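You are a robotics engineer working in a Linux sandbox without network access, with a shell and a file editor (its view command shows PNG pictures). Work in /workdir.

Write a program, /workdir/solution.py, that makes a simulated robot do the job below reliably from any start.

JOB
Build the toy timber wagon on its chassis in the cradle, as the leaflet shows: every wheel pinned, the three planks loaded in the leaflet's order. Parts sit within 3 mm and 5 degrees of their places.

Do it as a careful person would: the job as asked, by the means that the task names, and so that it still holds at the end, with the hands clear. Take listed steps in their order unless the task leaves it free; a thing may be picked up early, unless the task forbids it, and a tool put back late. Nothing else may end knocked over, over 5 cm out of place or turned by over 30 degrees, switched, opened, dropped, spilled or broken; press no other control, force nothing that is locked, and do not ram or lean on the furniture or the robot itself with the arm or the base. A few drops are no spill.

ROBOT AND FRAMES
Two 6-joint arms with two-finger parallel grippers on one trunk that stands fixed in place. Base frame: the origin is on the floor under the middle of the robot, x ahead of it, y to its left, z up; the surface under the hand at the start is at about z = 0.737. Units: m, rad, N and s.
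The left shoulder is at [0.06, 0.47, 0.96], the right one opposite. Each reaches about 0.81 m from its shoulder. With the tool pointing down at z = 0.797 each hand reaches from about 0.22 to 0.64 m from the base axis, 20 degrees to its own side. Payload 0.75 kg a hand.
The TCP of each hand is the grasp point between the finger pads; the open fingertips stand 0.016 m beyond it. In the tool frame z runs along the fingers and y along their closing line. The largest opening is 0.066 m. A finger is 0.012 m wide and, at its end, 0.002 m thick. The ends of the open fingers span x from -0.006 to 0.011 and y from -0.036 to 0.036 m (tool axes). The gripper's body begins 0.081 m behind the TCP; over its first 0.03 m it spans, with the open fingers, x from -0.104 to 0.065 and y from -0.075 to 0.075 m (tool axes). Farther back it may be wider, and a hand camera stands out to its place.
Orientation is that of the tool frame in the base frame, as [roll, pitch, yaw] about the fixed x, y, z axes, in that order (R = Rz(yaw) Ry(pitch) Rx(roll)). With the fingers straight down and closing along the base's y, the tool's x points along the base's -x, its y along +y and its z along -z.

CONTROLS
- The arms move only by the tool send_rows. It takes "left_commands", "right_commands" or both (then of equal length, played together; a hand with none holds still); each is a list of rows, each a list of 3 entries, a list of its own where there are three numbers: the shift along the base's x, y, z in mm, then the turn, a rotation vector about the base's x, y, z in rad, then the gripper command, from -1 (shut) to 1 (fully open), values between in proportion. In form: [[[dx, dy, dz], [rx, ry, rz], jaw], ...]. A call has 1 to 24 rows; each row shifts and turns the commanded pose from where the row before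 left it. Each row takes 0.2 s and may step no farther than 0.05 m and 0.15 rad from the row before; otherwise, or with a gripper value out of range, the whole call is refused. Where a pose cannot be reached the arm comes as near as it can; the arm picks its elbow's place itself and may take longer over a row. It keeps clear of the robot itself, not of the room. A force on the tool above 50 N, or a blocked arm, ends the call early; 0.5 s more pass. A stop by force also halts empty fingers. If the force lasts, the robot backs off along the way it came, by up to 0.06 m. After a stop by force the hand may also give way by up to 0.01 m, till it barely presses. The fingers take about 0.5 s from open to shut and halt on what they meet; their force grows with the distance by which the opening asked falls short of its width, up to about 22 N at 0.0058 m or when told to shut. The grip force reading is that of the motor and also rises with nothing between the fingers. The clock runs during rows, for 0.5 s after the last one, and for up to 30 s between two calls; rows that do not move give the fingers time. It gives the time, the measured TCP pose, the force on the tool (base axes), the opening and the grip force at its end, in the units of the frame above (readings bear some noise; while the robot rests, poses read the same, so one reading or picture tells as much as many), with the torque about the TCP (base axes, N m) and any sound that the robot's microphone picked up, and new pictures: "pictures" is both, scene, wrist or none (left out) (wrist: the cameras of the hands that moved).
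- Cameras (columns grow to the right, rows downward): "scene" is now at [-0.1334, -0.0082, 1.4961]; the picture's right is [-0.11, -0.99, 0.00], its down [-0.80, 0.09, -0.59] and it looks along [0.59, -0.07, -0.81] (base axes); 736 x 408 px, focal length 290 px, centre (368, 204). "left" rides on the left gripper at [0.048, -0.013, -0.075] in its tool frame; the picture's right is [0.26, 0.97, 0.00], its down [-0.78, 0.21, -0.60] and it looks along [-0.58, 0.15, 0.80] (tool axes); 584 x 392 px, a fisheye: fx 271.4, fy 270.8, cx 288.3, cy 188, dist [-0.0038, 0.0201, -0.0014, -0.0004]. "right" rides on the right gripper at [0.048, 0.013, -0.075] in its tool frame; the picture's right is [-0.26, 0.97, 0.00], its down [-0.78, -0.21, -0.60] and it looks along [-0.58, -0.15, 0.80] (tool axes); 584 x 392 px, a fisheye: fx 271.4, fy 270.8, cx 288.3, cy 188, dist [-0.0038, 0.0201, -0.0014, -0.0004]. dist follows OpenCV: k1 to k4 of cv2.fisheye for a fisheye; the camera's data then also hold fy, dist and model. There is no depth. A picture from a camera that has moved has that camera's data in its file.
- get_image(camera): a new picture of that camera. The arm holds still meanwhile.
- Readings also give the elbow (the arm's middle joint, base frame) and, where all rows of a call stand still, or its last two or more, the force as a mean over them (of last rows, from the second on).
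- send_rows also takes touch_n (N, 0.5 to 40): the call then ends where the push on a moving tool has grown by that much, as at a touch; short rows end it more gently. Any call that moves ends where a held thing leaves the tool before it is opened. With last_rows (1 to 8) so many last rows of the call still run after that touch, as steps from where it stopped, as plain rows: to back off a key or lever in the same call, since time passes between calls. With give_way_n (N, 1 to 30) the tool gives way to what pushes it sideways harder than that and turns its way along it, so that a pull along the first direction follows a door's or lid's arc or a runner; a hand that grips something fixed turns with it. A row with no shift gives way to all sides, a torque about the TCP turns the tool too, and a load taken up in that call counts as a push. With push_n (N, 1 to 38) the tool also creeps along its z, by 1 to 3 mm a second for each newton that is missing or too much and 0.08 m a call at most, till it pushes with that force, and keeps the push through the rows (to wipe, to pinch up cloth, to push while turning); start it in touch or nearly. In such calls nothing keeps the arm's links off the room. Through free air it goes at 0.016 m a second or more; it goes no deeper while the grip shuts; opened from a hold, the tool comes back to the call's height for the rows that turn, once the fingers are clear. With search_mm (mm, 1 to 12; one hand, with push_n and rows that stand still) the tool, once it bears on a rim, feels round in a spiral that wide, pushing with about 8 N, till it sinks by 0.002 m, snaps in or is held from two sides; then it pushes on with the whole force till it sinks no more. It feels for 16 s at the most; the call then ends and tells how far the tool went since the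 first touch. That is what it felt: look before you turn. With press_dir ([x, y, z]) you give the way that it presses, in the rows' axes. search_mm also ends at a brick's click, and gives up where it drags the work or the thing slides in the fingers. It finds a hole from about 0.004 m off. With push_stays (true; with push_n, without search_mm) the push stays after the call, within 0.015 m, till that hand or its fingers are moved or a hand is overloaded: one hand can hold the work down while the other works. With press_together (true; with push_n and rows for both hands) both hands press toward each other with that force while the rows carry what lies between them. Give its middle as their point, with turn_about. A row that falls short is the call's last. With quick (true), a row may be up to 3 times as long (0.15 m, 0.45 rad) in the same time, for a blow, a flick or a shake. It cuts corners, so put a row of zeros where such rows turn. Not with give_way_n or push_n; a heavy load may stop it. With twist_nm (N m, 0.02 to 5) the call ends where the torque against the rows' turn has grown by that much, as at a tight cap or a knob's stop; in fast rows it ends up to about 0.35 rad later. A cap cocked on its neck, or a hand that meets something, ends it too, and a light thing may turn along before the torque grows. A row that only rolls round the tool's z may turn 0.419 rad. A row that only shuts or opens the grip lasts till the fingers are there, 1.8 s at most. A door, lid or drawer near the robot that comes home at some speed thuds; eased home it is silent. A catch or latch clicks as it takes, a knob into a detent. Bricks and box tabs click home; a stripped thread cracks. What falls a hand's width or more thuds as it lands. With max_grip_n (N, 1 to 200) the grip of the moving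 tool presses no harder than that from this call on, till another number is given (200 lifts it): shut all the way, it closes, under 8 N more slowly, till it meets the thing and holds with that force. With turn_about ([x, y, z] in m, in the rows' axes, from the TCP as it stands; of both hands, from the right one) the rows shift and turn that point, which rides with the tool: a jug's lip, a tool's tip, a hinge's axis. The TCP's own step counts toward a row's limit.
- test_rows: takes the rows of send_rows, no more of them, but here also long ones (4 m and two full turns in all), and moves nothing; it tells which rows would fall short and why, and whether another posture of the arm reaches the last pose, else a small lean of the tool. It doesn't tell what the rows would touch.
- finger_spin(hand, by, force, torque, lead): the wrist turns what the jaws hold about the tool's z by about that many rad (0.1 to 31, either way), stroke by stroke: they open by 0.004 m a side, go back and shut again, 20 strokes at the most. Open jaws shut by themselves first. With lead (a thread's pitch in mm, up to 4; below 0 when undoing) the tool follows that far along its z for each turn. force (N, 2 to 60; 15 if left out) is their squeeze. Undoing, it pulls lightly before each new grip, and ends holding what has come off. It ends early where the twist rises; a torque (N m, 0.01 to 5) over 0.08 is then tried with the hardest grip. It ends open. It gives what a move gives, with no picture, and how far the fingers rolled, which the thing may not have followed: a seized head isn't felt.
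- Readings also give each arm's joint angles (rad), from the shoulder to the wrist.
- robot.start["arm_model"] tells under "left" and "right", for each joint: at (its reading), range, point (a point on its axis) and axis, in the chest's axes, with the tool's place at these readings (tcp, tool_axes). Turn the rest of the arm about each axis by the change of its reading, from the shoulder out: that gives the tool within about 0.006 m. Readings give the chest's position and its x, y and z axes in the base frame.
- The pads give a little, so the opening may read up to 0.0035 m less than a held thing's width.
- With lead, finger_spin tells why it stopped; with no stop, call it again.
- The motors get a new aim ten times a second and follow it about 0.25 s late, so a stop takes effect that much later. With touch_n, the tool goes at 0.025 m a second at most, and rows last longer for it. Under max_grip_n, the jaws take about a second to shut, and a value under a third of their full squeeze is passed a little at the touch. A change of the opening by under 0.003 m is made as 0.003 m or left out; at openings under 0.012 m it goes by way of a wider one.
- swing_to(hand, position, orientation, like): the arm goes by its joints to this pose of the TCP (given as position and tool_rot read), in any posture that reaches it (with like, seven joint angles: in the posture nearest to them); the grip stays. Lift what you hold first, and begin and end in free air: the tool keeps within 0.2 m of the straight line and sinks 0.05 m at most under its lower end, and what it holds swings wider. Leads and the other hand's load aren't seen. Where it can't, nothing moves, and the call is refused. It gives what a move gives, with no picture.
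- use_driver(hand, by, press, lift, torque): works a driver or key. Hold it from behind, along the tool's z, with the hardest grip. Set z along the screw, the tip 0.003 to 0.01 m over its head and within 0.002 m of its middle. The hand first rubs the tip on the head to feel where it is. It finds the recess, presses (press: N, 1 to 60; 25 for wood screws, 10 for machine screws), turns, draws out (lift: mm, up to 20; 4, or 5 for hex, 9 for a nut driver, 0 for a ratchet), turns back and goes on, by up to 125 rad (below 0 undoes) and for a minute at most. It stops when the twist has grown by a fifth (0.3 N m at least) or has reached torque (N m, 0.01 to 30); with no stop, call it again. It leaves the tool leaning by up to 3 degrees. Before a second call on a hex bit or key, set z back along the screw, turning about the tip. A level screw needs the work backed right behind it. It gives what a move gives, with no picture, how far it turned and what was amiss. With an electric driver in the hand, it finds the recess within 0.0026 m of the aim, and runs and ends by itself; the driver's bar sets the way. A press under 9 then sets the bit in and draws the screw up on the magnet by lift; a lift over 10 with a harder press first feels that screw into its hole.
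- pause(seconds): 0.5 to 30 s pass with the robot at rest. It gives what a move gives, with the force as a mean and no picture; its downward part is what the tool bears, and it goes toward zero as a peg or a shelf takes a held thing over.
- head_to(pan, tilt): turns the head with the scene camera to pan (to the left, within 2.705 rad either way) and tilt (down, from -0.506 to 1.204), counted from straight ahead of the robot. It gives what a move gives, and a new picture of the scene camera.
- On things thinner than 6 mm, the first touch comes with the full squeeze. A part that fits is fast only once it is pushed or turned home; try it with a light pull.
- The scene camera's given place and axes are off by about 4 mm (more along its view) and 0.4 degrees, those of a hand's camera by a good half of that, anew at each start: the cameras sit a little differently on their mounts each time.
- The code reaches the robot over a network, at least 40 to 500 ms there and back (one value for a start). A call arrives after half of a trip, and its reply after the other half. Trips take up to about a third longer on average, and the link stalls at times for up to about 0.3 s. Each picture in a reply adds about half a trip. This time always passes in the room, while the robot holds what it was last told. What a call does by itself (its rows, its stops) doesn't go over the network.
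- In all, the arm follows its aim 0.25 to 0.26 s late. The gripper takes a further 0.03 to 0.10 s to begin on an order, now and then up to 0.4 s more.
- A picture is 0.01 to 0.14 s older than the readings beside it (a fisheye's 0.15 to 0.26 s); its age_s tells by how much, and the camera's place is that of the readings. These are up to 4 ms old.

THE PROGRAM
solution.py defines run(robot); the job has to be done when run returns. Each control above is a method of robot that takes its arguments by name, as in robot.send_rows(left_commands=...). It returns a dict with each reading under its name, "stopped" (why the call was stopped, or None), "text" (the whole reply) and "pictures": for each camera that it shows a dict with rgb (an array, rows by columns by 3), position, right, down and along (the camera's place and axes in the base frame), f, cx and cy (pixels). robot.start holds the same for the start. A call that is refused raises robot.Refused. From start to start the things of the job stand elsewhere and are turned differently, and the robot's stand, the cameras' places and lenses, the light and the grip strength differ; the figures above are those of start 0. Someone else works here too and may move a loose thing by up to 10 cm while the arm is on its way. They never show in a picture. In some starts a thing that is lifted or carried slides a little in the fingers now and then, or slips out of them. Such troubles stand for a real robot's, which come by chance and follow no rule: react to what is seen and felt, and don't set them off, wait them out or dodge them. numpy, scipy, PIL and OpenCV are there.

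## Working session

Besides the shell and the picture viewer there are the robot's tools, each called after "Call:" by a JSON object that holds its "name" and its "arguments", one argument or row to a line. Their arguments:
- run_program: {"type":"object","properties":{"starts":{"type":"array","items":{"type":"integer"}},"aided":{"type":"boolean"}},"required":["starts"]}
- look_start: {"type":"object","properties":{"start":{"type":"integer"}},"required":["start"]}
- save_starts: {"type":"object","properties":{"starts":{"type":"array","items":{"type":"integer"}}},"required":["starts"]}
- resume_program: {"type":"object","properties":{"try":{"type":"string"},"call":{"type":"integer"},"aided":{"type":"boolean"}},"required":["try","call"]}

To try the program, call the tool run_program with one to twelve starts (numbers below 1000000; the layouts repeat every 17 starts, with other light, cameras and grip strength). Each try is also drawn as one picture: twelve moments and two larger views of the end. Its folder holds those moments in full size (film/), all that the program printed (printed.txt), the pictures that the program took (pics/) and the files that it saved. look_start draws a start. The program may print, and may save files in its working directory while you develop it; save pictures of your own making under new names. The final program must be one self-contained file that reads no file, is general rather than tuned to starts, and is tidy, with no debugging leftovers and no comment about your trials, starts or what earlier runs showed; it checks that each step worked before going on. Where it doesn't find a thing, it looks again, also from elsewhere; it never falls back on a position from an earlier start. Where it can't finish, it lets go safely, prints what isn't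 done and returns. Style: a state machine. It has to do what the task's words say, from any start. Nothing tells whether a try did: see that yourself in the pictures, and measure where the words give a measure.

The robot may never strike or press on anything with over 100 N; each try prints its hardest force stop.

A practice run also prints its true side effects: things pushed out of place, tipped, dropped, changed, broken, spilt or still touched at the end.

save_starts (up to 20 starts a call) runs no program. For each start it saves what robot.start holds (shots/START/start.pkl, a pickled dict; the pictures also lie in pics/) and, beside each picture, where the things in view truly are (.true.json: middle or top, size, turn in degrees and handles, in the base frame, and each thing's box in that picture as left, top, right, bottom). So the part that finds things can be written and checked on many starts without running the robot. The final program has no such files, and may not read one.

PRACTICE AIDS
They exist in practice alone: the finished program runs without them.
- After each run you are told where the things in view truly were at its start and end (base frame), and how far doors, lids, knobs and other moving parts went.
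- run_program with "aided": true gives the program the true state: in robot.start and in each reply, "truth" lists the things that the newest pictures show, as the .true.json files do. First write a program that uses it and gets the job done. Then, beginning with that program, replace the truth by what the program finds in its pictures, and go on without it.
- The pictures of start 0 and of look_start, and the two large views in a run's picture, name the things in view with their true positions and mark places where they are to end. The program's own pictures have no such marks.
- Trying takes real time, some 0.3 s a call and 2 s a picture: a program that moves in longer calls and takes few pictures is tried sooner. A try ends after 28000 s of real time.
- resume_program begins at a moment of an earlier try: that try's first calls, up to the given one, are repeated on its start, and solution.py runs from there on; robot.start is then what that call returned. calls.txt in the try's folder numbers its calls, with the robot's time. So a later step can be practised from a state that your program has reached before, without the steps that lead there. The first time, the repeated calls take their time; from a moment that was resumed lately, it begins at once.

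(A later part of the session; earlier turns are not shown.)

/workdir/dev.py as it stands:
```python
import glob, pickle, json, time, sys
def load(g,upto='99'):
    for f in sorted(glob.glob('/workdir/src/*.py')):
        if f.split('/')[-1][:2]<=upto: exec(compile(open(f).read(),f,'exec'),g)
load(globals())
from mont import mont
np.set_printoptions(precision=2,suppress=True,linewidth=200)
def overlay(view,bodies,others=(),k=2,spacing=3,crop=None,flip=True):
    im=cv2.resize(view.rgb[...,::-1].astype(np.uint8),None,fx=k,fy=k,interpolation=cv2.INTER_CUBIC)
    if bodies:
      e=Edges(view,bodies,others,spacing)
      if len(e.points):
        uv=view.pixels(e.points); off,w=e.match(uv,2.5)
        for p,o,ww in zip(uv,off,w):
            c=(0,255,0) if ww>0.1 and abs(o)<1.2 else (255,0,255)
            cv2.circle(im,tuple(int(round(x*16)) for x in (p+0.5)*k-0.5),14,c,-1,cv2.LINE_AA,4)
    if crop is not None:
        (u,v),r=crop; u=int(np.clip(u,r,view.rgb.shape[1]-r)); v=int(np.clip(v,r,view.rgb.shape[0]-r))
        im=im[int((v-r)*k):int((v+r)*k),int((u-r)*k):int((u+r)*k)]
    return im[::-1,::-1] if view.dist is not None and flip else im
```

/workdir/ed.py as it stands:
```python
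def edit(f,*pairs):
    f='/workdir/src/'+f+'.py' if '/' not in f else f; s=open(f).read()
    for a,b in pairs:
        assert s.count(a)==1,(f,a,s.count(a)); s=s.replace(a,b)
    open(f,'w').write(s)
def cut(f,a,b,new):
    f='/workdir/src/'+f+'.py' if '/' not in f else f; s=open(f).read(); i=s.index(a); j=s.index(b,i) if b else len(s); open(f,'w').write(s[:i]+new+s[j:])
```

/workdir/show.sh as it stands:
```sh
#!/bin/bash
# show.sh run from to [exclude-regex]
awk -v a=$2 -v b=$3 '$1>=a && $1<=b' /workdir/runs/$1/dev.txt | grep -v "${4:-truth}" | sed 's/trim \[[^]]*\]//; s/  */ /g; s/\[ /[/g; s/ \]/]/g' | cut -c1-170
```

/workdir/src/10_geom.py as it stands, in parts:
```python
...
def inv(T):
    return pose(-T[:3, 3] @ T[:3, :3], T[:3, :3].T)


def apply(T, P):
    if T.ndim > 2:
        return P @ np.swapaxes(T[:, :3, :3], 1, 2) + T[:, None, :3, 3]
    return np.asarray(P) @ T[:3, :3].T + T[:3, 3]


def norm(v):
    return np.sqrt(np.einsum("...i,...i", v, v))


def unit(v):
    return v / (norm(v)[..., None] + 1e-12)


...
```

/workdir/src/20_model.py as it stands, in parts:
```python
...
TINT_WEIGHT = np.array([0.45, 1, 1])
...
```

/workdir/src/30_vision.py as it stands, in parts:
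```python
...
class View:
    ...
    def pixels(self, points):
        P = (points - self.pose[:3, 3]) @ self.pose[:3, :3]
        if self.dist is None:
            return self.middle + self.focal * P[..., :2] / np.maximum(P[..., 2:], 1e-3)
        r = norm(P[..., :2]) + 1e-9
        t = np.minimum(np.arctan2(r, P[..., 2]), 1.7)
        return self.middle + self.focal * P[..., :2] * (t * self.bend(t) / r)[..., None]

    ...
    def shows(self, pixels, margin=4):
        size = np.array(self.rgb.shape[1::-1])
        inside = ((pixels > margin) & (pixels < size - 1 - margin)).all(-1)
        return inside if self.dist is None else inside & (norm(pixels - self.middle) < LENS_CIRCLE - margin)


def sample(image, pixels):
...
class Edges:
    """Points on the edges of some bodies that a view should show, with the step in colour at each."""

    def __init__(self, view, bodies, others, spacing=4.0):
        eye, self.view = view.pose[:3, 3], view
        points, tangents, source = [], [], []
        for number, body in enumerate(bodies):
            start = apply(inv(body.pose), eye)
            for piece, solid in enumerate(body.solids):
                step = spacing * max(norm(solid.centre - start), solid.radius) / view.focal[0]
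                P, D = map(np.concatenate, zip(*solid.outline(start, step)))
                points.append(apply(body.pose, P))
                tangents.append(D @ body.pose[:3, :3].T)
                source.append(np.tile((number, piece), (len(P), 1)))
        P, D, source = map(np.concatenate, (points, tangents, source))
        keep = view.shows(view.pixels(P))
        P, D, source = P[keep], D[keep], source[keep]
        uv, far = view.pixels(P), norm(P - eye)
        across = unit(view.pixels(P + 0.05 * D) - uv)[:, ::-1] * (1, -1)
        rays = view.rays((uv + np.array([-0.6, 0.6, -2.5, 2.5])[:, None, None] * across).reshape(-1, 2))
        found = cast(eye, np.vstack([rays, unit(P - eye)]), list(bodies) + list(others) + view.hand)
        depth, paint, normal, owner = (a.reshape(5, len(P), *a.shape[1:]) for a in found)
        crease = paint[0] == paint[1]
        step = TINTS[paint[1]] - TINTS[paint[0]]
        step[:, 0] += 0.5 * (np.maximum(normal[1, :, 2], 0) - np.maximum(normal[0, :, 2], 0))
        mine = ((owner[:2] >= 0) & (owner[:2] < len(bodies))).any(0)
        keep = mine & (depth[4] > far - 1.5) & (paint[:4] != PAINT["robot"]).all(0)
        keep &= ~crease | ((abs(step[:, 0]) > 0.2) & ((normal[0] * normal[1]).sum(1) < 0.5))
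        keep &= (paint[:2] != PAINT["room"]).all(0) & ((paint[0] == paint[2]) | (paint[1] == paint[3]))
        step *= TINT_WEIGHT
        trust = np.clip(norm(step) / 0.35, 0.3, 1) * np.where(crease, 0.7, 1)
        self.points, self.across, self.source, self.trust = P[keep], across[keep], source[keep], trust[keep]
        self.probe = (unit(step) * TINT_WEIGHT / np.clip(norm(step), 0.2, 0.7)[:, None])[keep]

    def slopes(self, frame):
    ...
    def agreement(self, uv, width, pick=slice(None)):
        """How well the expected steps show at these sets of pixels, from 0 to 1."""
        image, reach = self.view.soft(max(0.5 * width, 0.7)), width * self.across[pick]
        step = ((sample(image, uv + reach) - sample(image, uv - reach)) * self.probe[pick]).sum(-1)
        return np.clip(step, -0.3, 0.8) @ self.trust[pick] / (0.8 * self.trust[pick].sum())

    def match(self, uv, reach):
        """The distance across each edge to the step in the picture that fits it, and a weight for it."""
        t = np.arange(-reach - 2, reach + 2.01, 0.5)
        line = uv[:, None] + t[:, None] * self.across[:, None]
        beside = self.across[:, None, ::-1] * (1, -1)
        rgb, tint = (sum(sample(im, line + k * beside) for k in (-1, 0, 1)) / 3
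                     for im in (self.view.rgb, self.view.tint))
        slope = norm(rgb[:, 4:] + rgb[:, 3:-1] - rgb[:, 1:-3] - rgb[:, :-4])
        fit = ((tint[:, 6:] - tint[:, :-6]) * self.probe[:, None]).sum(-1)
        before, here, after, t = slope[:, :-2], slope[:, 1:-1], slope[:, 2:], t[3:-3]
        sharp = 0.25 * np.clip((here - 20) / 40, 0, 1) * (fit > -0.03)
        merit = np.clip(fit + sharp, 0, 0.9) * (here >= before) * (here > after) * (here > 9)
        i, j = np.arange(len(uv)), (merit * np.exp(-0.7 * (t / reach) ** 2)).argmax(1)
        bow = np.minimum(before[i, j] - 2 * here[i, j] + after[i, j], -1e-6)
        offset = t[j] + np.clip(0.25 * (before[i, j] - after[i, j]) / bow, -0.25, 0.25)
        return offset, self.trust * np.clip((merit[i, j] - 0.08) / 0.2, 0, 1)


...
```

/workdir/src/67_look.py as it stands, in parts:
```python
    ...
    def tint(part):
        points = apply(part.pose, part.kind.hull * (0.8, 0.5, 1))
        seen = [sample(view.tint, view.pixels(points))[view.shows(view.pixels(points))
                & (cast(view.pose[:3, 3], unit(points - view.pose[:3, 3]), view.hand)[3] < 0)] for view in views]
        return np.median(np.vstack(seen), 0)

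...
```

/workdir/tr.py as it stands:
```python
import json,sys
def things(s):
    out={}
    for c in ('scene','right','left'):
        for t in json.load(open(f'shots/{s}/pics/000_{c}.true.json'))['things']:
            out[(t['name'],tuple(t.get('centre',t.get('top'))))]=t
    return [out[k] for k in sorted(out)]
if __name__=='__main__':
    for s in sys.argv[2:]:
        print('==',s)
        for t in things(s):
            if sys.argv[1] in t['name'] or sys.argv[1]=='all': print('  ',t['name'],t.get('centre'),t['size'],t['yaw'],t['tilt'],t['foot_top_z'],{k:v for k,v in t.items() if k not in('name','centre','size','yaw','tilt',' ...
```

```bash
cd /workdir && python3 - <<'E'
from ed import *
edit('30_vision',
('''    """Points on the edges of some bodies that a view should show, with the step in colour at each."""
''','''    """Points on the edges of some bodies that a view should show, with the step in colour at each.

    How bright an upright face is depends on the light, so the step is foreseen for two lightings.
    """
'''),
('''        step *= TINT_WEIGHT
        trust = np.clip(norm(step) / 0.35, 0.3, 1) * np.where(crease, 0.7, 1)
        self.points, self.across, self.source, self.trust = P[keep], across[keep], source[keep], trust[keep]
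        self.probe = (unit(step) * TINT_WEIGHT / np.clip(norm(step), 0.2, 0.7)[:, None])[keep]
''','''        trust = np.clip(norm(step * TINT_WEIGHT) / 0.35, 0.3, 1) * np.where(crease, 0.7, 1)
        self.points, self.across, self.trust = P[keep], across[keep], trust[keep]
        doubt = np.where(crease, 0.25, 0.5) * (1 - np.clip(normal[:2, :, 2].min(0), 0, 1))
        steps = (step + np.multiply.outer((-doubt, doubt), X))[:, keep] * TINT_WEIGHT
        self.probes = np.float32(unit(steps) * TINT_WEIGHT / np.clip(norm(steps), 0.2, 0.7)[..., None])
'''),
('''        points, tangents, source = [], [], []
        for number, body in enumerate(bodies):
            start = apply(inv(body.pose), eye)
            for piece, solid in enumerate(body.solids):''','''        points, tangents = [], []
        for body in bodies:
            start = apply(inv(body.pose), eye)
            for solid in body.solids:'''),
('''                source.append(np.tile((number, piece), (len(P), 1)))
        P, D, source = map(np.concatenate, (points, tangents, source))
        keep = view.shows(view.pixels(P))
        P, D, source = P[keep], D[keep], source[keep]
''','''        P, D = np.vstack(points), np.vstack(tangents)
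        keep = view.shows(view.pixels(P))
        P, D = P[keep], D[keep]
'''),
('''        step = ((sample(image, uv + reach) - sample(image, uv - reach)) * self.probe[pick]).sum(-1)
        return np.clip(step, -0.3, 0.8)''','''        step = sample(image, uv + reach) - sample(image, uv - reach)
        fit = np.maximum(*[np.einsum("...ni,ni->...n", step, probe[pick]) for probe in self.probes])
        return np.clip(fit, -0.3, 0.8)'''),
('''        fit = ((tint[:, 6:] - tint[:, :-6]) * self.probe[:, None]).sum(-1)
''','''        fit = np.einsum("nti,kni->knt", tint[:, 6:] - tint[:, :-6], self.probes).max(0)
'''))
E
grep -n "source" src/*.py; python3 bm.py
```

```text
bolster            n= 23 true [0.89 0.94 0.97 0.99] false [0.22 0.64 0.69] [('6', 399), ('15', 356), ('6', 137)]
dark plank         n=  6 true [0.94 0.96 0.99 0.99] false [0.47 0.88 0.96] [('6', 162), ('14', 148), ('15', 129)]
held bolster       n= 14 true [0.94 0.94 0.96 0.98] false [0. 0. 0.] [('6', 108), ('6', 381), ('6', 402)]
held large wheel   n= 20 true [0.79 0.85 0.89 0.9 ] false [0. 0. 0.] [('6', 197), ('6', 203), ('15', 175)]
held linchpin      n= 22 true [0.86 0.87 0.94 0.98] false [0. 0. 0.] [('15', 319), ('15', 239), ('14', 218)]
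held small wheel   n=  8 true [0.77 0.79 0.82 0.87] false [0. 0. 0.] [('6', 145), ('6', 151), ('15', 141)]
held stake         n= 17 true [0.82 0.85 0.89 0.93] false [0. 0. 0.] [('15', 384), ('6', 614), ('15', 381)]
large wheel        n= 24 true [0.78 0.8  0.84 0.89] false [0.17 0.82 0.94] [('15', 359), ('15', 112), ('14', 150)]
linchpin           n= 23 true [0.81 0.85 0.92 0.98] false [0.   0.46 0.66] [('6', 252), ('6', 277), ('6', 374)]
pale plank         n=  2 true [1. 1. 1. 1.] false [0.5  0.9  0.97] [('14', 79), ('6', 85)]
reddish plank      n=  1 true [0.83 0.83 0.83 0.83] false [0.4 0.4 0.4] [('14', 79)]
scene              n=159 true [0.8  0.83 0.86 0.89] false [0.18 0.57 0.91] [('15', 331), ('6', 203), ('6', 195)]
small wheel        n= 22 true [0.73 0.84 0.89 0.92] false [0.07 0.84 0.96] [('6', 347), ('6', 343), ('6', 162)]
stake              n= 48 true [0.64 0.72 0.82 0.92] false [0.21 0.5  0.58] [('6', 63), ('14', 91), ('14', 91)]
52.854713916778564
```

```bash
cd /workdir && ./show.sh 013_start6 650 2000 'mv \|truth' | grep "ident\|pick\|SETB" | awk '{print}' | cut -c1-140 | head -50;  ./show.sh 013_start15 370 2000 'mv \|truth' | grep -v "look_at\|==" | cut -c1-150 | head -70; cat fd.py
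```

```text
655 ident stake 1 0.48 [-112.5 -131.6 4.8] tilt 90 true-seen [5.4 0.3 0.5] tilt 90
655 ident stake 1 0.49 [-19.8 -378.8 19.5] tilt 54 true-seen [-41.4 51.4 19.7] tilt 0
663 ident stake 2 0.52 [-113.1 -131.6 5.9] tilt 88 true-seen [6. 0.2 -0.6] tilt 90
665 ident stake 1 0.48 [-112.4 -131.9 4.8] tilt 89 true-seen [5.3 0.5 0.5] tilt 90
665 ident stake 1 0.59 [-81.4 8.3 55.7] tilt 53 true-seen [-25.7 -139.7 -50.4] tilt 90
665 ident stake 1 0.69 [-80.8 5.1 58.3] tilt 55 true-seen [-26.3 -136.5 -53.] tilt 90
676 ident stake 1 0.81 [-112.7 -131.4 4.9] tilt 89 true-seen [5.7 0. 0.4] tilt 90
681 ident stake 1 0.52 [-50.5 191.8 34.8] tilt 48 true-seen [148.9 -163.5 64.5] tilt 0
681 ident stake 1 0.44 [-112.5 -132.6 4.7] tilt 89 true-seen [5.4 1.2 0.6] tilt 90
681 ident stake 1 0.55 [-5.7 182.6 16.3] tilt 89 true-seen [104.2 -154.3 83.] tilt 0
681 ident stake 1 0.45 [-47.5 -236.5 39.2] tilt 112 true-seen [-15.4 -88.7 0.1] tilt 7
681 ident stake 1 0.43 [-34.3 -258.1 28.1] tilt 89 true-seen [-28.5 -67.1 11.2] tilt 7
681 ident stake 1 0.60 [-116.1 -299. 36.4] tilt 108 true-seen [53.2 -26.1 2.9] tilt 7
681 ident stake 1 0.48 [-100.9 -294.7 38.5] tilt 66 true-seen [38.1 -30.5 0.8] tilt 7
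681 ident stake 1 0.52 [-29.3 -317.6 27.9] tilt 89 true-seen [-33.6 -7.5 11.4] tilt 7
713 ident stake 1 0.44 [-112.4 -130.8 4.7] tilt 90 true-seen [5.4 -0.6 0.5] tilt 90
717 ident stake 1 0.50 [-0.3 182. 16.3] tilt 89 true-seen [98.7 -153.7 83.] tilt 0
717 ident stake 1 0.49 [-1.6 28.5 66.4] tilt 105 true-seen [100. -0.3 32.9] tilt 0
717 ident stake 1 0.54 [17.2 -233.6 40.7] tilt 60 true-seen [-80. -91.5 -1.4] tilt 7
733 ident stake 1 0.72 [-66. -331.2 51.3] tilt 29 true-seen [3.2 6.1 -12.] tilt 7
733 ident stake 1 0.70 [-112.7 -131.1 4.8] tilt 90 true-seen [5.7 -0.3 0.5] tilt 90
740 ident stake 1 0.45 [-98.5 208.7 35.8] tilt 135 true-seen [196.9 -180.4 63.5] tilt 0
740 ident stake 1 0.60 [-84. 9.7 67.4] tilt 121 true-seen [-23.1 -141. -62.1] tilt 90
757 ident stake 1 0.48 [-72.8 195.6 42.6] tilt 169 true-seen [171.3 -167.3 56.7] tilt 0
757 ident stake 1 0.67 [-41.9 202.7 42.1] tilt 21 true-seen [140.3 -174.4 57.2] tilt 0
768 ident stake 1 0.64 [-113. -140. 13.] tilt 85 true-seen [5.9 8.6 -7.7] tilt 90
772 ident stake 2 0.61 [-112.6 -131.5 5.1] tilt 89 true-seen [5.6 0.1 0.2] tilt 90
777 ident stake 1 0.58 [26.6 32.5 73.3] tilt 82 true-seen [71.8 -4.2 26.] tilt 0
777 ident stake 1 0.48 [15.6 -9.2 87.2] tilt 40 true-seen [85.4 -17.4 12.1] tilt 0
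777 ident stake 1 0.67 [227.7 193.3 -7.1] tilt 90 true-seen [-129.3 -165. 106.4] tilt 0
781 ident stake 2 0.57 [228. 192.7 -7.1] tilt 90 true-seen [-129.6 -164.4 106.4] tilt 0
795 ident stake 1 0.49 [23.1 32.1 64.6] tilt 90 true-seen [75.3 -3.8 34.7] tilt 0
795 ident stake 1 0.68 [28.9 184. 42.7] tilt 8 true-seen [69.5 -155.7 56.6] tilt 0
805 ident stake 1 0.67 [-138.2 205.2 34.4] tilt 144 true-seen [236.6 -176.9 64.9] tilt 0
805 ident stake 1 0.42 [-160. 463. -11.1] tilt 90 true-seen [258.4 -434.7 110.4] tilt 0
805 ident stake 1 0.44 [-28.3 220.6 38.4] tilt 145 true-seen [126.8 -192.3 60.8] tilt 0
805 ident stake 1 0.48 [-0.3 217.8 31.7] tilt 56 true-seen [98.8 -189.5 67.6] tilt 0
816 ident stake 1 0.57 [-193.7 -419. 16.6] tilt 160 true-seen [130.9 93.9 22.7] tilt 7
823 ident stake 1 0.46 [198.9 217.4 8.] tilt 59 true-seen [-100.5 -189.1 91.3] tilt 0
833 ident stake 1 0.43 [30.8 208.6 43.2] tilt 157 true-seen [67.6 -180.3 56.1] tilt 0
833 ident stake 1 0.67 [205.4 220. 12.7] tilt 137 true-seen [-107. -191.7 86.6] tilt 0
839 ident stake 1 0.63 [-158.8 448.2 16.6] tilt 153 true-seen [257.3 -419.9 82.7] tilt 0
843 ident stake 2 0.47 [-165.8 457.7 19.5] tilt 18 true-seen [264.3 -429.5 79.7] tilt 0
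845 ident stake 1 0.65 [-144.3 532.9 8.] tilt 117 true-seen [242.7 -504.6 91.3] tilt 0
845 ident stake 1 0.41 [201.5 221.2 6.8] tilt 119 true-seen [-103. -192.9 92.5] tilt 0
849 ident stake 2 0.45 [-151.3 515.1 -8.3] tilt 89 true-seen [249.7 -486.8 107.6] tilt 0
853 ident stake 1 0.48 [-158.6 435.5 16.5] tilt 154 true-seen [257. -407.2 82.8] tilt 0
853 ident stake 1 0.44 [-153.5 521.3 -11.] tilt 90 true-seen [251.9 -493. 110.2] tilt 0
853 ident stake 1 0.43 [-98.6 216.8 16.2] tilt 90 true-seen [197. -188.5 83.1] tilt 0
859 ident stake 1 0.61 [-145.9 530.5 -7.2] tilt 90 true-seen [244.3 -502.2 106.5] tilt 0
371 sight 0.88/609 0.83/51 fix [0. -1. 0.1] d [-0.1 -0.1 -0.] [0.1 -0.2 0.2] rel [-28.4 0.5 6.6] F [-0.7 -0. 2.5] true-seen [-1.9 -0.9 0.9] tilt 0
375 watch 0.89/577 0.85/31 0.84/29 fix [-0.3 -0.9 0.1] inhand [-0.5 -0. -0. 0. -0.1 0.1] gap 8.3 F [0.8 -0.7 -2.6]
378 watch 0.79/190 0.88/52 0.91/55 fix [1.5 -0.8 -0.9] inhand [-0.5 -0. -0. 0. -0.1 0.1] gap 8.3 F [-3.6 -2.8 1.2]
378 off [0.9 0.5 41.1 0.1 0.4 0.5] depth 14.8 1.00/25
381 watch 0.83/304 0.79/47 0.82/49 fix [2. 1.2 -4.1] inhand [-0.5 -0. -0. 0. -0.1 0.1] gap 8.3 F [-1. -1.1 1.4]
381 off [0.7 3.1 6.1 0.5 0.5 0.1] depth 14.8 0.83/12
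384 watch 0.82/295 0.77/48 0.76/47 fix [2. 1.4 -5.2] inhand [-0.5 -0. -0. 0. -0.1 0.1] gap 8.3 F [-3.6 -3.6 3.5]
384 off [1.2 0.9 10.6 0.4 -0.2 0.3] depth 14.8 0.87/16
386 watch 0.82/281 0.89/57 0.88/56 fix [1.5 1.1 -4.9] inhand [-0.5 -0. -0. 0. -0.1 0.1] gap 8.3 F [-1.2 -1.6 5.3]
386 off [2.2 2.9 10.9 1.1 -0.7 0.1] depth 14.8 0.83/14
388 watch 0.81/282 0.87/57 0.89/58 fix [2. 1.4 -4.5] inhand [-0.5 -0. -0. 0. -0.1 0.1] gap 8.6 F [-1.5 -0.5 8.3]
388 off [1.7 3. 11. 1.1 -0.4 0.3] depth 14.8 0.83/19
390 watch 0.81/288 0.90/60 0.88/59 fix [-0.4 1.2 -5.2] inhand [-0.5 -0. -0. 0. -0.1 0.1] gap 8.6 F [-2.1 -2.1 12.7]
390 off [0.8 1.5 8.5 1.4 -0.4 -0.4] depth 14.8 0.88/28
392 watch 0.80/282 0.95/63 0.94/62 fix [-0.6 1. -4.9] inhand [-0.5 -0. -0. 0. -0.1 0.1] gap 8.6 F [1.4 1.8 15.2]
392 off [2. 2.3 10.1 1.1 -0.2 -0.] depth 14.8 0.85/17
393 !! ['heard: thud'] {'stopped': None, 'heard': 'thud'}
395 wagon x 0.9 0.90/178 0.71/347
395 seat rear left stake 0.14/14 False [1.2 1.7 10.1 1.1 -0.2 -0.] False true-seen [20.8 77.7 -106.1] tilt 90
398 seat rear left stake 0.07/3 False [1.4 1.7 10.1 1.1 -0.2 -0.] False true-seen [20.8 77.7 -106.1] tilt 90
402 seat rear left stake 0.12/7 False [1.9 1.7 10.1 1.1 -0.2 -0.] False true-seen [20. 77.7 -106.1] tilt 90
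406 seat rear left stake 0.13/5 False [1.8 1.7 10.1 1.1 -0.2 -0.] False true-seen [20. 77.7 -106.1] tilt 90
410 wagon x -2.0 0.93/414 0.72/312
410 seat rear left stake 0.11/6 False [4. 1.7 10.1 1.1 -0.2 -0.] False true-seen [20. 77.7 -106.1] tilt 90
414 wagon x -0.6 0.92/384 0.75/292
414 seat rear left stake 0.08/4 False [2.7 1.7 10.1 1.1 -0.2 -0.] False true-seen [19.8 77.7 -106.1] tilt 90
419 seat rear left stake 0.09/5 False [2.8 1.7 10.1 1.1 -0.2 -0.] False true-seen [19.8 77.7 -106.1] tilt 90
419 ## SETBACK the rear left stake is not home
421 ident stake 1 0.56 [3.5 31.3 66.] tilt 90 true-seen [115.3 76.3 -60.3] tilt 90
421 ident stake 1 0.55 [-22.1 5.6 84.] tilt 132 true-seen [140.8 102.1 -78.3] tilt 90
421 ident stake 1 0.45 [120.8 110.6 4.9] tilt 89 true-seen [-2. -2.9 0.8] tilt 90
437 ident stake 1 0.66 [0.8 30.7 66.3] tilt 89 true-seen [117.9 76.9 -60.6] tilt 90
437 ident stake 1 0.46 [107.7 123. 23.2] tilt 54 true-seen [11. -15.3 -17.4] tilt 90
441 ident stake 2 0.53 [120.1 110.3 5.1] tilt 89 true-seen [-1.3 -2.7 0.6] tilt 90
443 ident stake 1 0.50 [120.3 110.2 4.9] tilt 89 true-seen [-1.5 -2.6 0.8] tilt 90
447 ident stake 2 0.57 [120.2 110. 5.] tilt 89 true-seen [-1.4 -2.3 0.7] tilt 90
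449 ident stake 1 0.67 [-38.7 189.7 39.6] tilt 139 true-seen [157.4 -82.1 -33.9] tilt 90
455 ident stake 1 0.61 [-79.6 188.3 43.8] tilt 13 true-seen [198.3 -80.7 -38.1] tilt 90
455 ident stake 1 0.61 [-45.5 202.3 47.4] tilt 24 true-seen [164.2 -94.7 -41.6] tilt 90
455 ident stake 1 0.61 [-6.7 310.3 23.2] tilt 43 true-seen [125.5 -202.7 -17.5] tilt 90
455 ident stake 1 0.47 [120.7 109.9 4.9] tilt 90 true-seen [-2. -2.3 0.8] tilt 90
455 ident stake 1 0.55 [43.9 394. 18.7] tilt 62 true-seen [74.8 -286.4 -12.9] tilt 90
455 ident stake 1 0.47 [120.8 109.9 4.9] tilt 89 true-seen [-2. -2.3 0.9] tilt 90
474 ident stake 1 0.49 [20. -35.7 66.1] tilt 89 true-seen [98.7 143.3 -60.4] tilt 90
474 ident stake 1 0.51 [-5.2 -55.8 81.5] tilt 126 true-seen [124. 163.4 -75.8] tilt 90
489 ident stake 1 0.44 [-87.8 -186. 40.3] tilt 22 true-seen [-28.5 -150.8 1.4] tilt 0
489 ident stake 1 0.49 [-1.1 -189.4 16.9] tilt 90 true-seen [17.8 -147.4 24.8] tilt 0
497 ident stake 1 0.50 [24.7 218.3 43.2] tilt 12 true-seen [94.1 -110.6 -37.5] tilt 90
503 ident stake 1 0.42 [-114. 318.5 31.6] tilt 0 true-seen [232.8 -210.9 -25.9] tilt 90
503 ident stake 1 0.44 [-7.9 312.5 26.9] tilt 146 true-seen [126.6 -204.9 -21.1] tilt 90
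503 ident stake 1 0.59 [-67.6 467.6 -11.] tilt 90 true-seen [186.4 -360. 16.7] tilt 90
510 ident stake 1 0.43 [-38.2 172.8 39.2] tilt 145 true-seen [156.9 -65.2 -33.5] tilt 90
510 ident stake 1 0.44 [-14.3 184.2 20.6] tilt 102 true-seen [133. -76.6 -14.8] tilt 90
510 ident stake 1 0.54 [-125.5 -234.2 44.9] tilt 62 true-seen [9.2 -102.6 -3.2] tilt 0
510 ident stake 1 0.43 [-76.1 -264.4 28.9] tilt 90 true-seen [-40.2 -72.4 12.8] tilt 0
510 ident stake 1 0.51 [-28.4 -237.9 42.8] tilt 62 true-seen [1.1 -98.9 -1.1] tilt 0
510 ident stake 1 0.51 [-7.1 -252.3 35.] tilt 100 true-seen [-20.1 -84.5 6.7] tilt 0
510 ident stake 1 0.54 [-72.3 -325.5 28.7] tilt 90 true-seen [-43.9 -11.3 13.1] tilt 0
510 ident stake 1 0.64 [-60.6 -305.1 38.] tilt 108 true-seen [33.3 -31.7 3.7] tilt 0
535 ident stake 1 0.45 [-111.9 212.8 25.6] tilt 73 true-seen [230.7 -105.2 -19.8] tilt 90
535 ident stake 1 0.44 [5.3 34.4 66.2] tilt 90 true-seen [113.5 73.2 -60.5] tilt 90
544 ident stake 1 0.47 [-124. -188.6 44.4] tilt 174 true-seen [7.7 -148.2 -2.7] tilt 0
544 ident stake 1 0.41 [-6.2 -276.2 28.9] tilt 89 true-seen [-21.1 -60.6 12.9] tilt 0
553 ident stake 1 0.52 [-106.2 216.7 16.6] tilt 90 true-seen [224.9 -109. -10.9] tilt 90
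553 ident stake 1 0.48 [-25.1 221.6 30.8] tilt 58 true-seen [143.8 -114. -25.1] tilt 90
553 ident stake 1 0.42 [-40.6 221.4 30.2] tilt 120 true-seen [159.4 -113.8 -24.5] tilt 90
553 ident stake 1 0.41 [-100.7 402.8 23.9] tilt 47 true-seen [219.5 -295.2 -18.2] tilt 90
553 ident stake 1 0.49 [-8.1 216.9 16.7] tilt 89 true-seen [126.8 -109.2 -11.] tilt 90
569 ident stake 1 0.50 [-70.1 497.1 -7.7] tilt 93 true-seen [188.8 -389.5 13.4] tilt 90
569 ident stake 1 0.53 [-69.4 512.9 -11.] tilt 89 true-seen [188.2 -405.3 16.7] tilt 90
from sv import *
import lg
def data(d):
    if d.startswith('data/sv'):
        D,site,V,T=survey_of(d); return site,V,T
    g=lg.Log(d); L=g.L[:12]; site=g.get(g.L[12]['n'])[2]; site.seats,site.parts=kit(site.scale); V=[]; T=[]
    for l in L:
        v=g.get(l['n'])[1]; v.pose=pose(v.pose[:3,3]*site.scale/l['scale'],v.pose[:3,:3]); V.append(v)
        for t in l['truth'] or []:
            if 'centre' not in t: continue
            t['p']=apply(inv(site.frame),np.array(t['centre'])*1000)
            if not any(u['name']==t['name'] and norm(u['p']-t['p'])<5 for u in T): T.append(t)
    return site,V,T
if __name__=='__main__':
  for d in sys.argv[1:]:
    site,V,T=data(d); s=site.scale; print(d)
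    for kind in (site.parts[-1].kind,site.parts[-3].kind):
        t0=time.time(); F=Finder(site,kind,V); C=F.candidates(); tr=[t for t in T if kind.name in t['name']]; K=[]
        for q,P in C:
            if all(norm((P-Q)[:3,3])>12 for _,Q in K): K.append((q,P))
        for i,(q,P) in enumerate(K[:len(tr)+2]):
            c=apply(P,(0,0,-10*s*(kind.name=='linchpin'))); u=min(tr,key=lambda t:norm(t['p']-c))
            if q>0: print('   ',kind.name[:3],'%.2f'%q,c.round(0),'tilt %d/%d'%(angle(P[:3,2],Z),u['tilt']),'err',(c-u['p']).round(0) if norm(c-u['p'])<20 else 'FALSE')
        for p,(q,P) in zip([p for p in site.parts if p.kind is kind],K): p.pose=P
        print('      %d spots %.1fs'%(len(C),time.time()-t0))
```

```bash
cd /workdir && ./show.sh 013_start15 360 368 'mv \|truth' | cut -c1-150; python3 lg.py 013_start15 2 1.3 0 378r 384r 378 384
```

```text
361 watch 0.83/424 0.99/231 0.99/234 fix [0. -1.7 0.3] inhand [0.4 -0.2 0.3 -0. 0.1 -0.] gap 20.8 F [-2.7 -2.9 2.1]
361 off [0.4 -0.3 4.1 -0.2 -0.3 -0.1] depth 11.9 0.83/301
361 == press clock 892 cpu 86 board [-143.4 58.2 -0.3]
363 watch 0.82/420 0.97/228 0.97/229 fix [0.3 -1.8 0.2] inhand [0.4 -0.2 0.3 -0. 0. -0.] gap 20.8 F [-1.7 -1.3 2.9]
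363 off [0.2 -0.1 0.3 -0.2 -0. 0.1] depth 11.9 0.85/314
363 == release clock 895 cpu 87 board [-143.4 58.2 -0.3]
366 seat front bolster 0.98/272 True [-0.2 -0.2 0.5 -0.8 -0.1 0.] True true-seen [-1. -1.1 0.1] tilt 0
366 == choose clock 901 cpu 88 board [-143.4 58.2 -0.3]
366 == pick clock 901 cpu 89 board [-143.4 58.2 -0.3]
366 stake [-69.1 -335.8 40.4] -> rear left stake right cost 1.59 grip 10 open 23 toolz [3. 9.2 -2.5]
```

View /workdir/v/a.png

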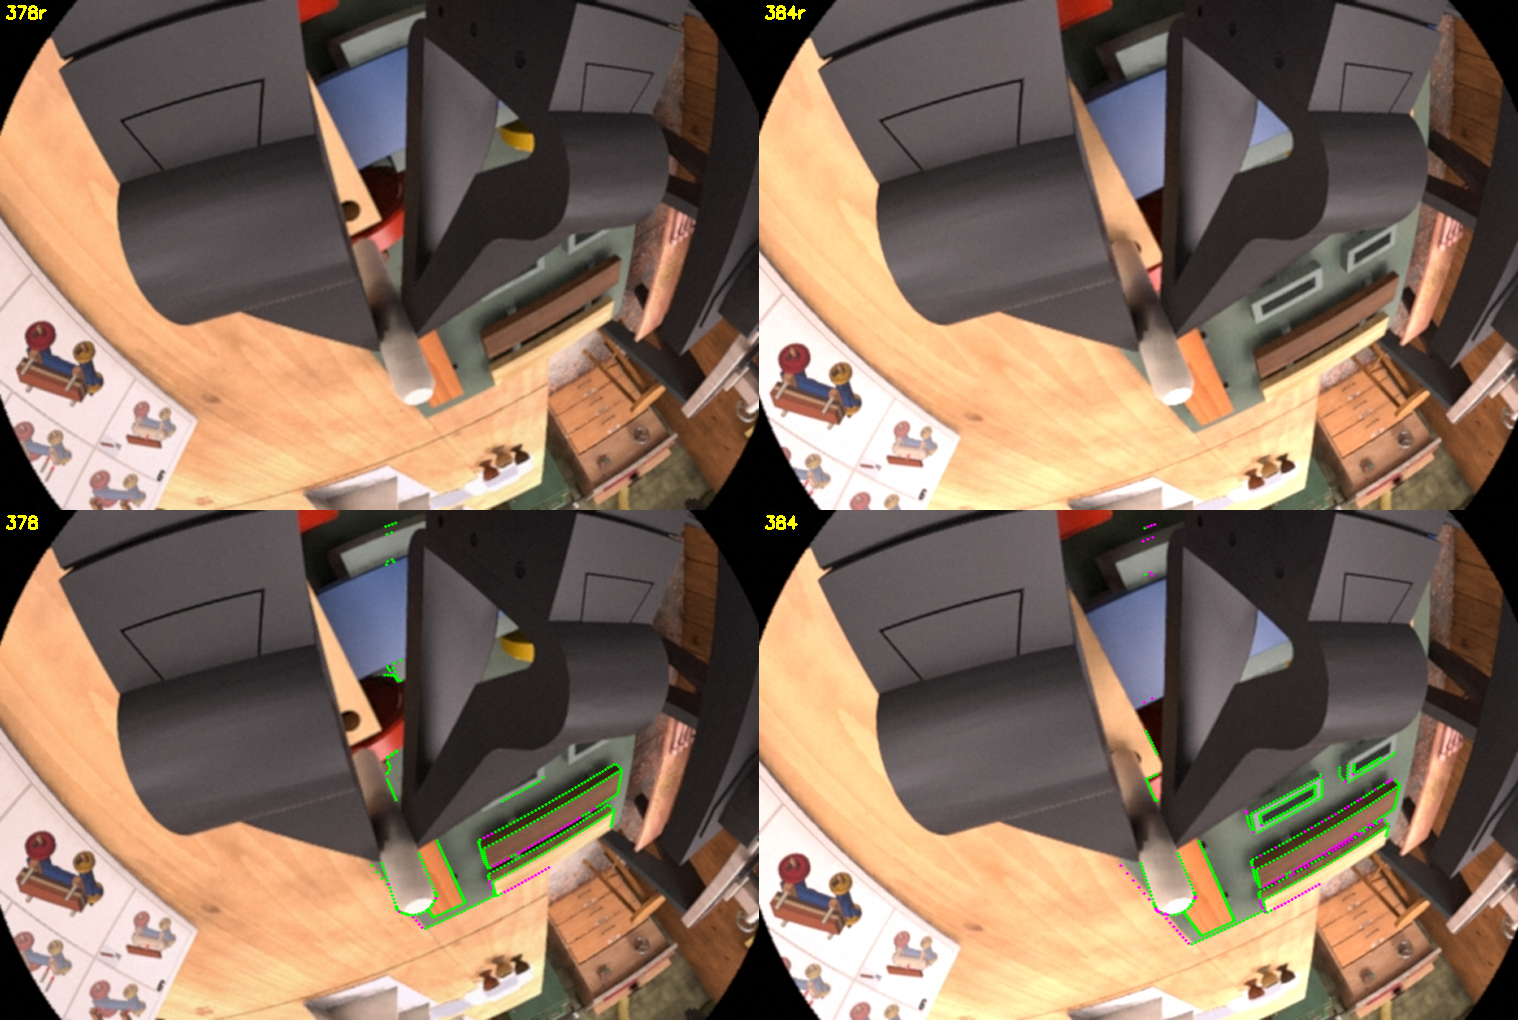

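```bash
cd /workdir && cat t13.py; cat lay.py; cat sv.py; python3 lay.py 2>/dev/null | head -40
```

```text
from sv import *
import sys
for n in map(int,sys.argv[1:]):
    B,s,_=world(n); rep=pickle.load(open(f'shots/{n}/start.pkl','rb'))
    class R: start=rep
    b=Builder(R); site=b.site; site.set_up(B,s)
    for t in things(n):
        p=apply(inv(B),np.array(t['centre'])*1000); yaw=t['yaw']-heading(B)/DEG
        if 'bols' in t['name']: P=pose((*p[:2],10*s))@turn(Z,yaw)
        elif 'linch' in t['name']: P=pose((*p[:2],5.45*s+(BENCH*s if p[2]<0 else 0)) if t['tilt']==90 else p)@turn(Z,yaw-90)@turn(Y,t['tilt'])@pose((0,0,10*s))
        else: continue
        next(q for q in site.parts if q.pose is None and q.name in t['name']).pose=P
    if 1: site.frame=pose((470,10,B[2,3]),B[:3,:3])
    print('=====',n)
    for k in range(30):
        t=time.time()
        try:
            if b.choose() is None: break
        except (Setback,ValueError) as e:
            print(e); seat=next(q for q in site.seats if not q.part); p=site.loose(seat.kind)[0]; p.pose=site.home(seat); p.seat=seat; seat.part=p; continue
        h=b.hold
        if h.cost==np.inf: print('stuck',b.part.name); break
        h2=b.planner.hold(h.arm,h.grip,site.home(b.seat)) if b.seat else b.planner.to_put_down(h.arm,h.grip)
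        print('%-14s'%b.part.name,b.part.pose[:2,3].round(),'->',b.seat.name if b.seat else (h2.place[:3,3].round(),h2.place[:3,2].round(1)),h.arm.side,'%.2f %.2f'%(h.cost,h2.cost),'g',b.part.kind.grips.index(h.grip),'play %d %d'%(h.opening-h.grip.width,h2.opening-h.grip.width),(h.place@h.grip.pose)[:3,2].round(1),(h2.place@h.grip.pose)[:3,2].round(1),'%.1fs'%(time.time()-t))
        b.part.pose=h2.place
        if b.seat: b.part.seat=b.seat; b.seat.part=b.part
from tr import things
import numpy as np
np.set_printoptions(precision=3,suppress=True,linewidth=200)
def frame(s):
    T=things(s)
    st=np.array([t['centre'] for t in T if 'stake' in t['name']])
    lw=np.array(sorted([t['centre'] for t in T if 'large' in t['name']],key=lambda p:p[1]))
    sw=np.array(sorted([t['centre'] for t in T if 'small' in t['name']],key=lambda p:p[1]))
    y=(lw[1]-lw[0]+sw[1]-sw[0])/2; w=np.linalg.norm(y); y/=w
    x=np.array([y[1],-y[0],0]); o=lw.mean(0)
    o[2]=[t['foot_top_z'][0] for t in T if 'large' in t['name']][0]
    return T,o,np.array([x,y,[0,0,1]]).T,w
if __name__=='__main__':
  for s in list(range(20))+[34,35]:
    try: T,o,R,w=frame(s)
    except Exception as e: print(s,e); continue
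    yaw=np.degrees(np.arctan2(R[1,0],R[0,0])); k=w/0.39
    f=lambda n:' '.join('(%d,%d|%d%s)'%(*((np.array(t['centre'])-o)@R*1000/k)[:2],(t['yaw']-yaw+180)%360-180,'' if t['tilt']==(90 if n=='linch' else 0) else ' T%d'%t['tilt']) for t in T if n in t['name'])
    print(s,o,'yaw %.1f k %.3f'%(yaw,k),'P',f('linch'),'B',f('bolster'))
  for s in (0,3,8):
    T,o,R,w=frame(s);k=w/0.39
    for t in T:
        if 'linch' not in t['name'] and 'bol' not in t['name']: print(t['name'],(np.array(t['centre'])-o)@R*1000/k,np.array(t['size'])*1000/k)
from dev import *
import lay
from tr import things
def world(n):
    T,o,R,w=lay.frame(n); return pose(o*1000,Rotation.from_matrix(R).as_matrix()),w/0.41,None
def pic(d,n,h):
    f=sorted(glob.glob(f'{d}/pics/*_{h}.png'),key=lambda f:int(f.split('/')[-1].split('_')[0]))[n]
    p=json.load(open(f[:-3]+'json')); p['rgb']=cv2.imread(f)[...,::-1]; return p
def survey_of(d):
    D=pickle.load(open(d+'/log.pkl','rb')); site=Site(D['frame'],D['scale']); V=[]
    for s in D['S']:
        v=View(pic(d,1+sum(v.side==s['side'] for v in V),s['side'])); v.pose=s['pose']; v.side=s['side']
        v.riders=[Body("hand", finger_solids(s['gap'], grow=0.3) + palm_solids(s['gap']), inv(D['arms'][s['side']]['mount']))]; V.append(v)
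    T=[]
    for t in D['LOG'][0][2]['truth']+[t for s in D['S'] for t in s['truth']]:
        t['p']=apply(inv(site.frame),np.array(t['centre'])*1000)
        if not any(u['name']==t['name'] and norm(u['p']-t['p'])<5 for u in T): T.append(t)
    return D,site,V,T
if __name__=='__main__':
  for d in sys.argv[1:]:
    D,site,V,T=survey_of(d); B,s,_=world(int(d.split('start')[1])%17); t=time.time()
    print(d,(site.frame-B)[:3,3],'%.3f'%(site.scale-s))
    bs=[Backdrop(v,site.scene()) for v in V]
    for kind in (site.parts[-1].kind,site.parts[-3].kind):
        F=sightings_of(site,kind,bs); tr=[t for t in T if kind.name in t['name']]
        for i,(q,P) in enumerate(F[:len(tr)+2]):
            c=apply(P,(0,0,-10*s*(kind.name=='linchpin'))); u=min(tr,key=lambda t:norm(t['p']-c))
            print('   ',kind.name[:3],'%.2f'%q,c.round(0),'tilt %d'%angle(P[:3,2],Z),'err',(c-u['p']).round(0) if norm(c-u['p'])<20 else 'FALSE')
        for p,(q,P) in zip([p for p in site.parts if p.kind is kind],F): p.pose=P
    print('   %.1fs'%(time.time()-t))
0 [ 0.56  -0.088  0.748] yaw -6.3 k 0.987 P (-162,-61|167) (-32,-245|86 T7) (104,-198|102) (149,-142|82 T121) B (-139,37|108) (-144,130|-14)
1 [ 0.542 -0.001  0.761] yaw -10.9 k 1.013 P (-125,-343|37) (-69,-355|84) (-8,-443|63) (-32,-225|77) B (-135,38|-109) (78,-143|73)
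2 [0.437 0.164 0.747] yaw 14.8 k 1.003 P (-166,6|-141) (-137,-337|159) (16,-112|-32) (-48,-371|12) B (-129,127|-163) (-4,123|-3)
3 [ 0.555 -0.015  0.758] yaw 1.1 k 1.048 P (-54,-153|35) (33,-218|102) (51,-361|-90) (91,-291|-107) B (-172,189|91) (-167,-223|97)
4 [ 0.454 -0.093  0.743] yaw -13.7 k 1.039 P (-98,-385|-157) (-104,-353|-116) (43,-255|163) (62,-159|-156) B (-164,19|97) (-133,57|-90)
5 [0.526 0.064 0.758] yaw -0.1 k 1.015 P (-186,-50|-131 T0) (-150,-375|124) (-99,-366|-47) (67,-174|-159) B (-160,-295|56) (-25,139|161)
6 [0.489 0.043 0.753] yaw 5.8 k 1.014 P (-173,-71|44) (-113,-351|-67) (-57,-125|-64) (113,-143|144) B (-115,-106|0) (-63,130|30)
7 [0.534 0.093 0.759] yaw 5.0 k 1.023 P (-154,-393|-60) (-136,-339|-97) (133,-213|-39) B (-135,126|-104) (-153,-191|-95)
8 [ 0.552 -0.059  0.753] yaw -10.1 k 0.977 P (-163,-311|95) (-182,-33|160 T0) (-129,-287|-80) (-64,-160|108) B (-158,-221|86) (-38,-119|12)
9 [0.507 0.071 0.75 ] yaw 14.7 k 1.015 P (-175,-133|-2) (-128,-67|177) (115,-171|30) (99,-239|167) B (-143,120|119) (-72,-132|154)
10 [ 0.542 -0.066  0.744] yaw 3.0 k 1.017 P (-161,-283|-102) (67,-202|2) (84,-387|61) (116,-133|-139) B (-158,-150|-83) (-113,121|-10)
11 [ 0.52  -0.037  0.752] yaw 5.9 k 1.018 P (-95,-394|72) (-55,-373|-74) (44,-298|179) (92,-237|-140) B (-171,-197|-98) (137,-191|106)
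12 [0.504 0.049 0.75 ] yaw -2.4 k 0.993 P (-165,-250|97) (-133,-155|-2) (-6,-393|58) (89,-365|-42) B (-152,83|-53) (-65,143|-171)
13 [0.516 0.096 0.758] yaw 5.2 k 1.043 P (-163,3|110) (-135,-363|-124) (9,-284|-83) (36,-107|75) B (-169,82|105) (-150,-93|152)
14 [ 0.48  -0.044  0.745] yaw -3.3 k 1.026 P (4,-231|-15) (19,-358|-6) (69,-131|9) B (-154,-8|-146) (-37,-122|-7)
15 [ 0.614 -0.05   0.753] yaw -1.2 k 1.037 P (-150,-202|-40) (-145,-166|-74) (-128,-3|128) (120,-232|125) B (-146,87|112) (-137,-132|-171)
16 [0.441 0.112 0.747] yaw 13.9 k 1.009 P (-51,-225|71) (100,-151|155) (90,-299|-136) B (-133,120|-90) (119,-216|-126)
17 [ 0.56  -0.088  0.748] yaw -6.3 k 0.988 P (-162,-62|167) (-33,-245|87 T7) (104,-198|102) B (-139,37|108) (-144,130|-14)
18 [ 0.542 -0.001  0.761] yaw -10.9 k 1.013 P (-125,-343|37) (-69,-355|84) (-6,-498|109) (-32,-227|77) B (-135,38|-109) (78,-143|73)
19 [0.437 0.164 0.747] yaw 14.8 k 1.003 P (-166,6|-141) (-137,-337|159) (16,-112|-32) (-48,-371|12) B (-129,127|-163) (-4,123|-3)
34 [ 0.56  -0.088  0.748] yaw -6.3 k 0.987 P (-164,-61|167) (-33,-245|87 T7) (104,-197|102) B (-139,37|108) (-144,130|-14)
35 [ 0.542 -0.001  0.761] yaw -10.9 k 1.013 P (-125,-343|37) (-69,-355|84) (-10,-448|-88) (-32,-227|77) B (-135,38|-109) (78,-143|73)
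dark toy plank [-47.505 276.133  14.187] [ 41.548 181.394  11.147]
large wheel [  -0.28  -194.776   36.481] [71.949 71.949 26.348]
large wheel [  0.28  194.776  36.481] [71.949 71.949 26.348]
pale toy plank [-47.617 350.552  14.187] [ 41.548 181.394  11.147]
small wheel [ -95.066 -195.112   28.374] [56.749 56.749 26.348]
small wheel [-95.626 195.336  28.374] [56.749 56.749 26.348]
wagon stake [-110.397 -323.247   39.521] [ 9.12   9.12  60.802]
wagon stake [ -67.537 -323.582   39.521] [ 9.12   9.12  60.802]
wagon stake [ -24.676 -323.918   39.521] [ 9.12   9.12  60.802]
wagon stake [  18.185 -324.254   39.521] [ 9.12   9.12  60.802]
dark toy plank [-47.097 276.357  13.363] [ 41.999 181.361  11.454]
large wheel [  0.005 195.239  36.272] [71.59  71.59  26.727]
large wheel [  -0.005 -195.239   36.272] [71.59  71.59  26.727]
pale toy plank [-47.548 350.833  13.363] [ 41.999 181.361  11.454]
small wheel [-95.467 195.199  28.636] [56.317 56.317 26.727]
small wheel [ -95.458 -194.324   28.636] [56.317 56.317 26.727]
wagon stake [-109.433 -322.936   39.136] [ 9.545  9.545 61.09 ]
wagon stake [ -66.488 -323.777   39.136] [ 9.545  9.545 61.09 ]
```

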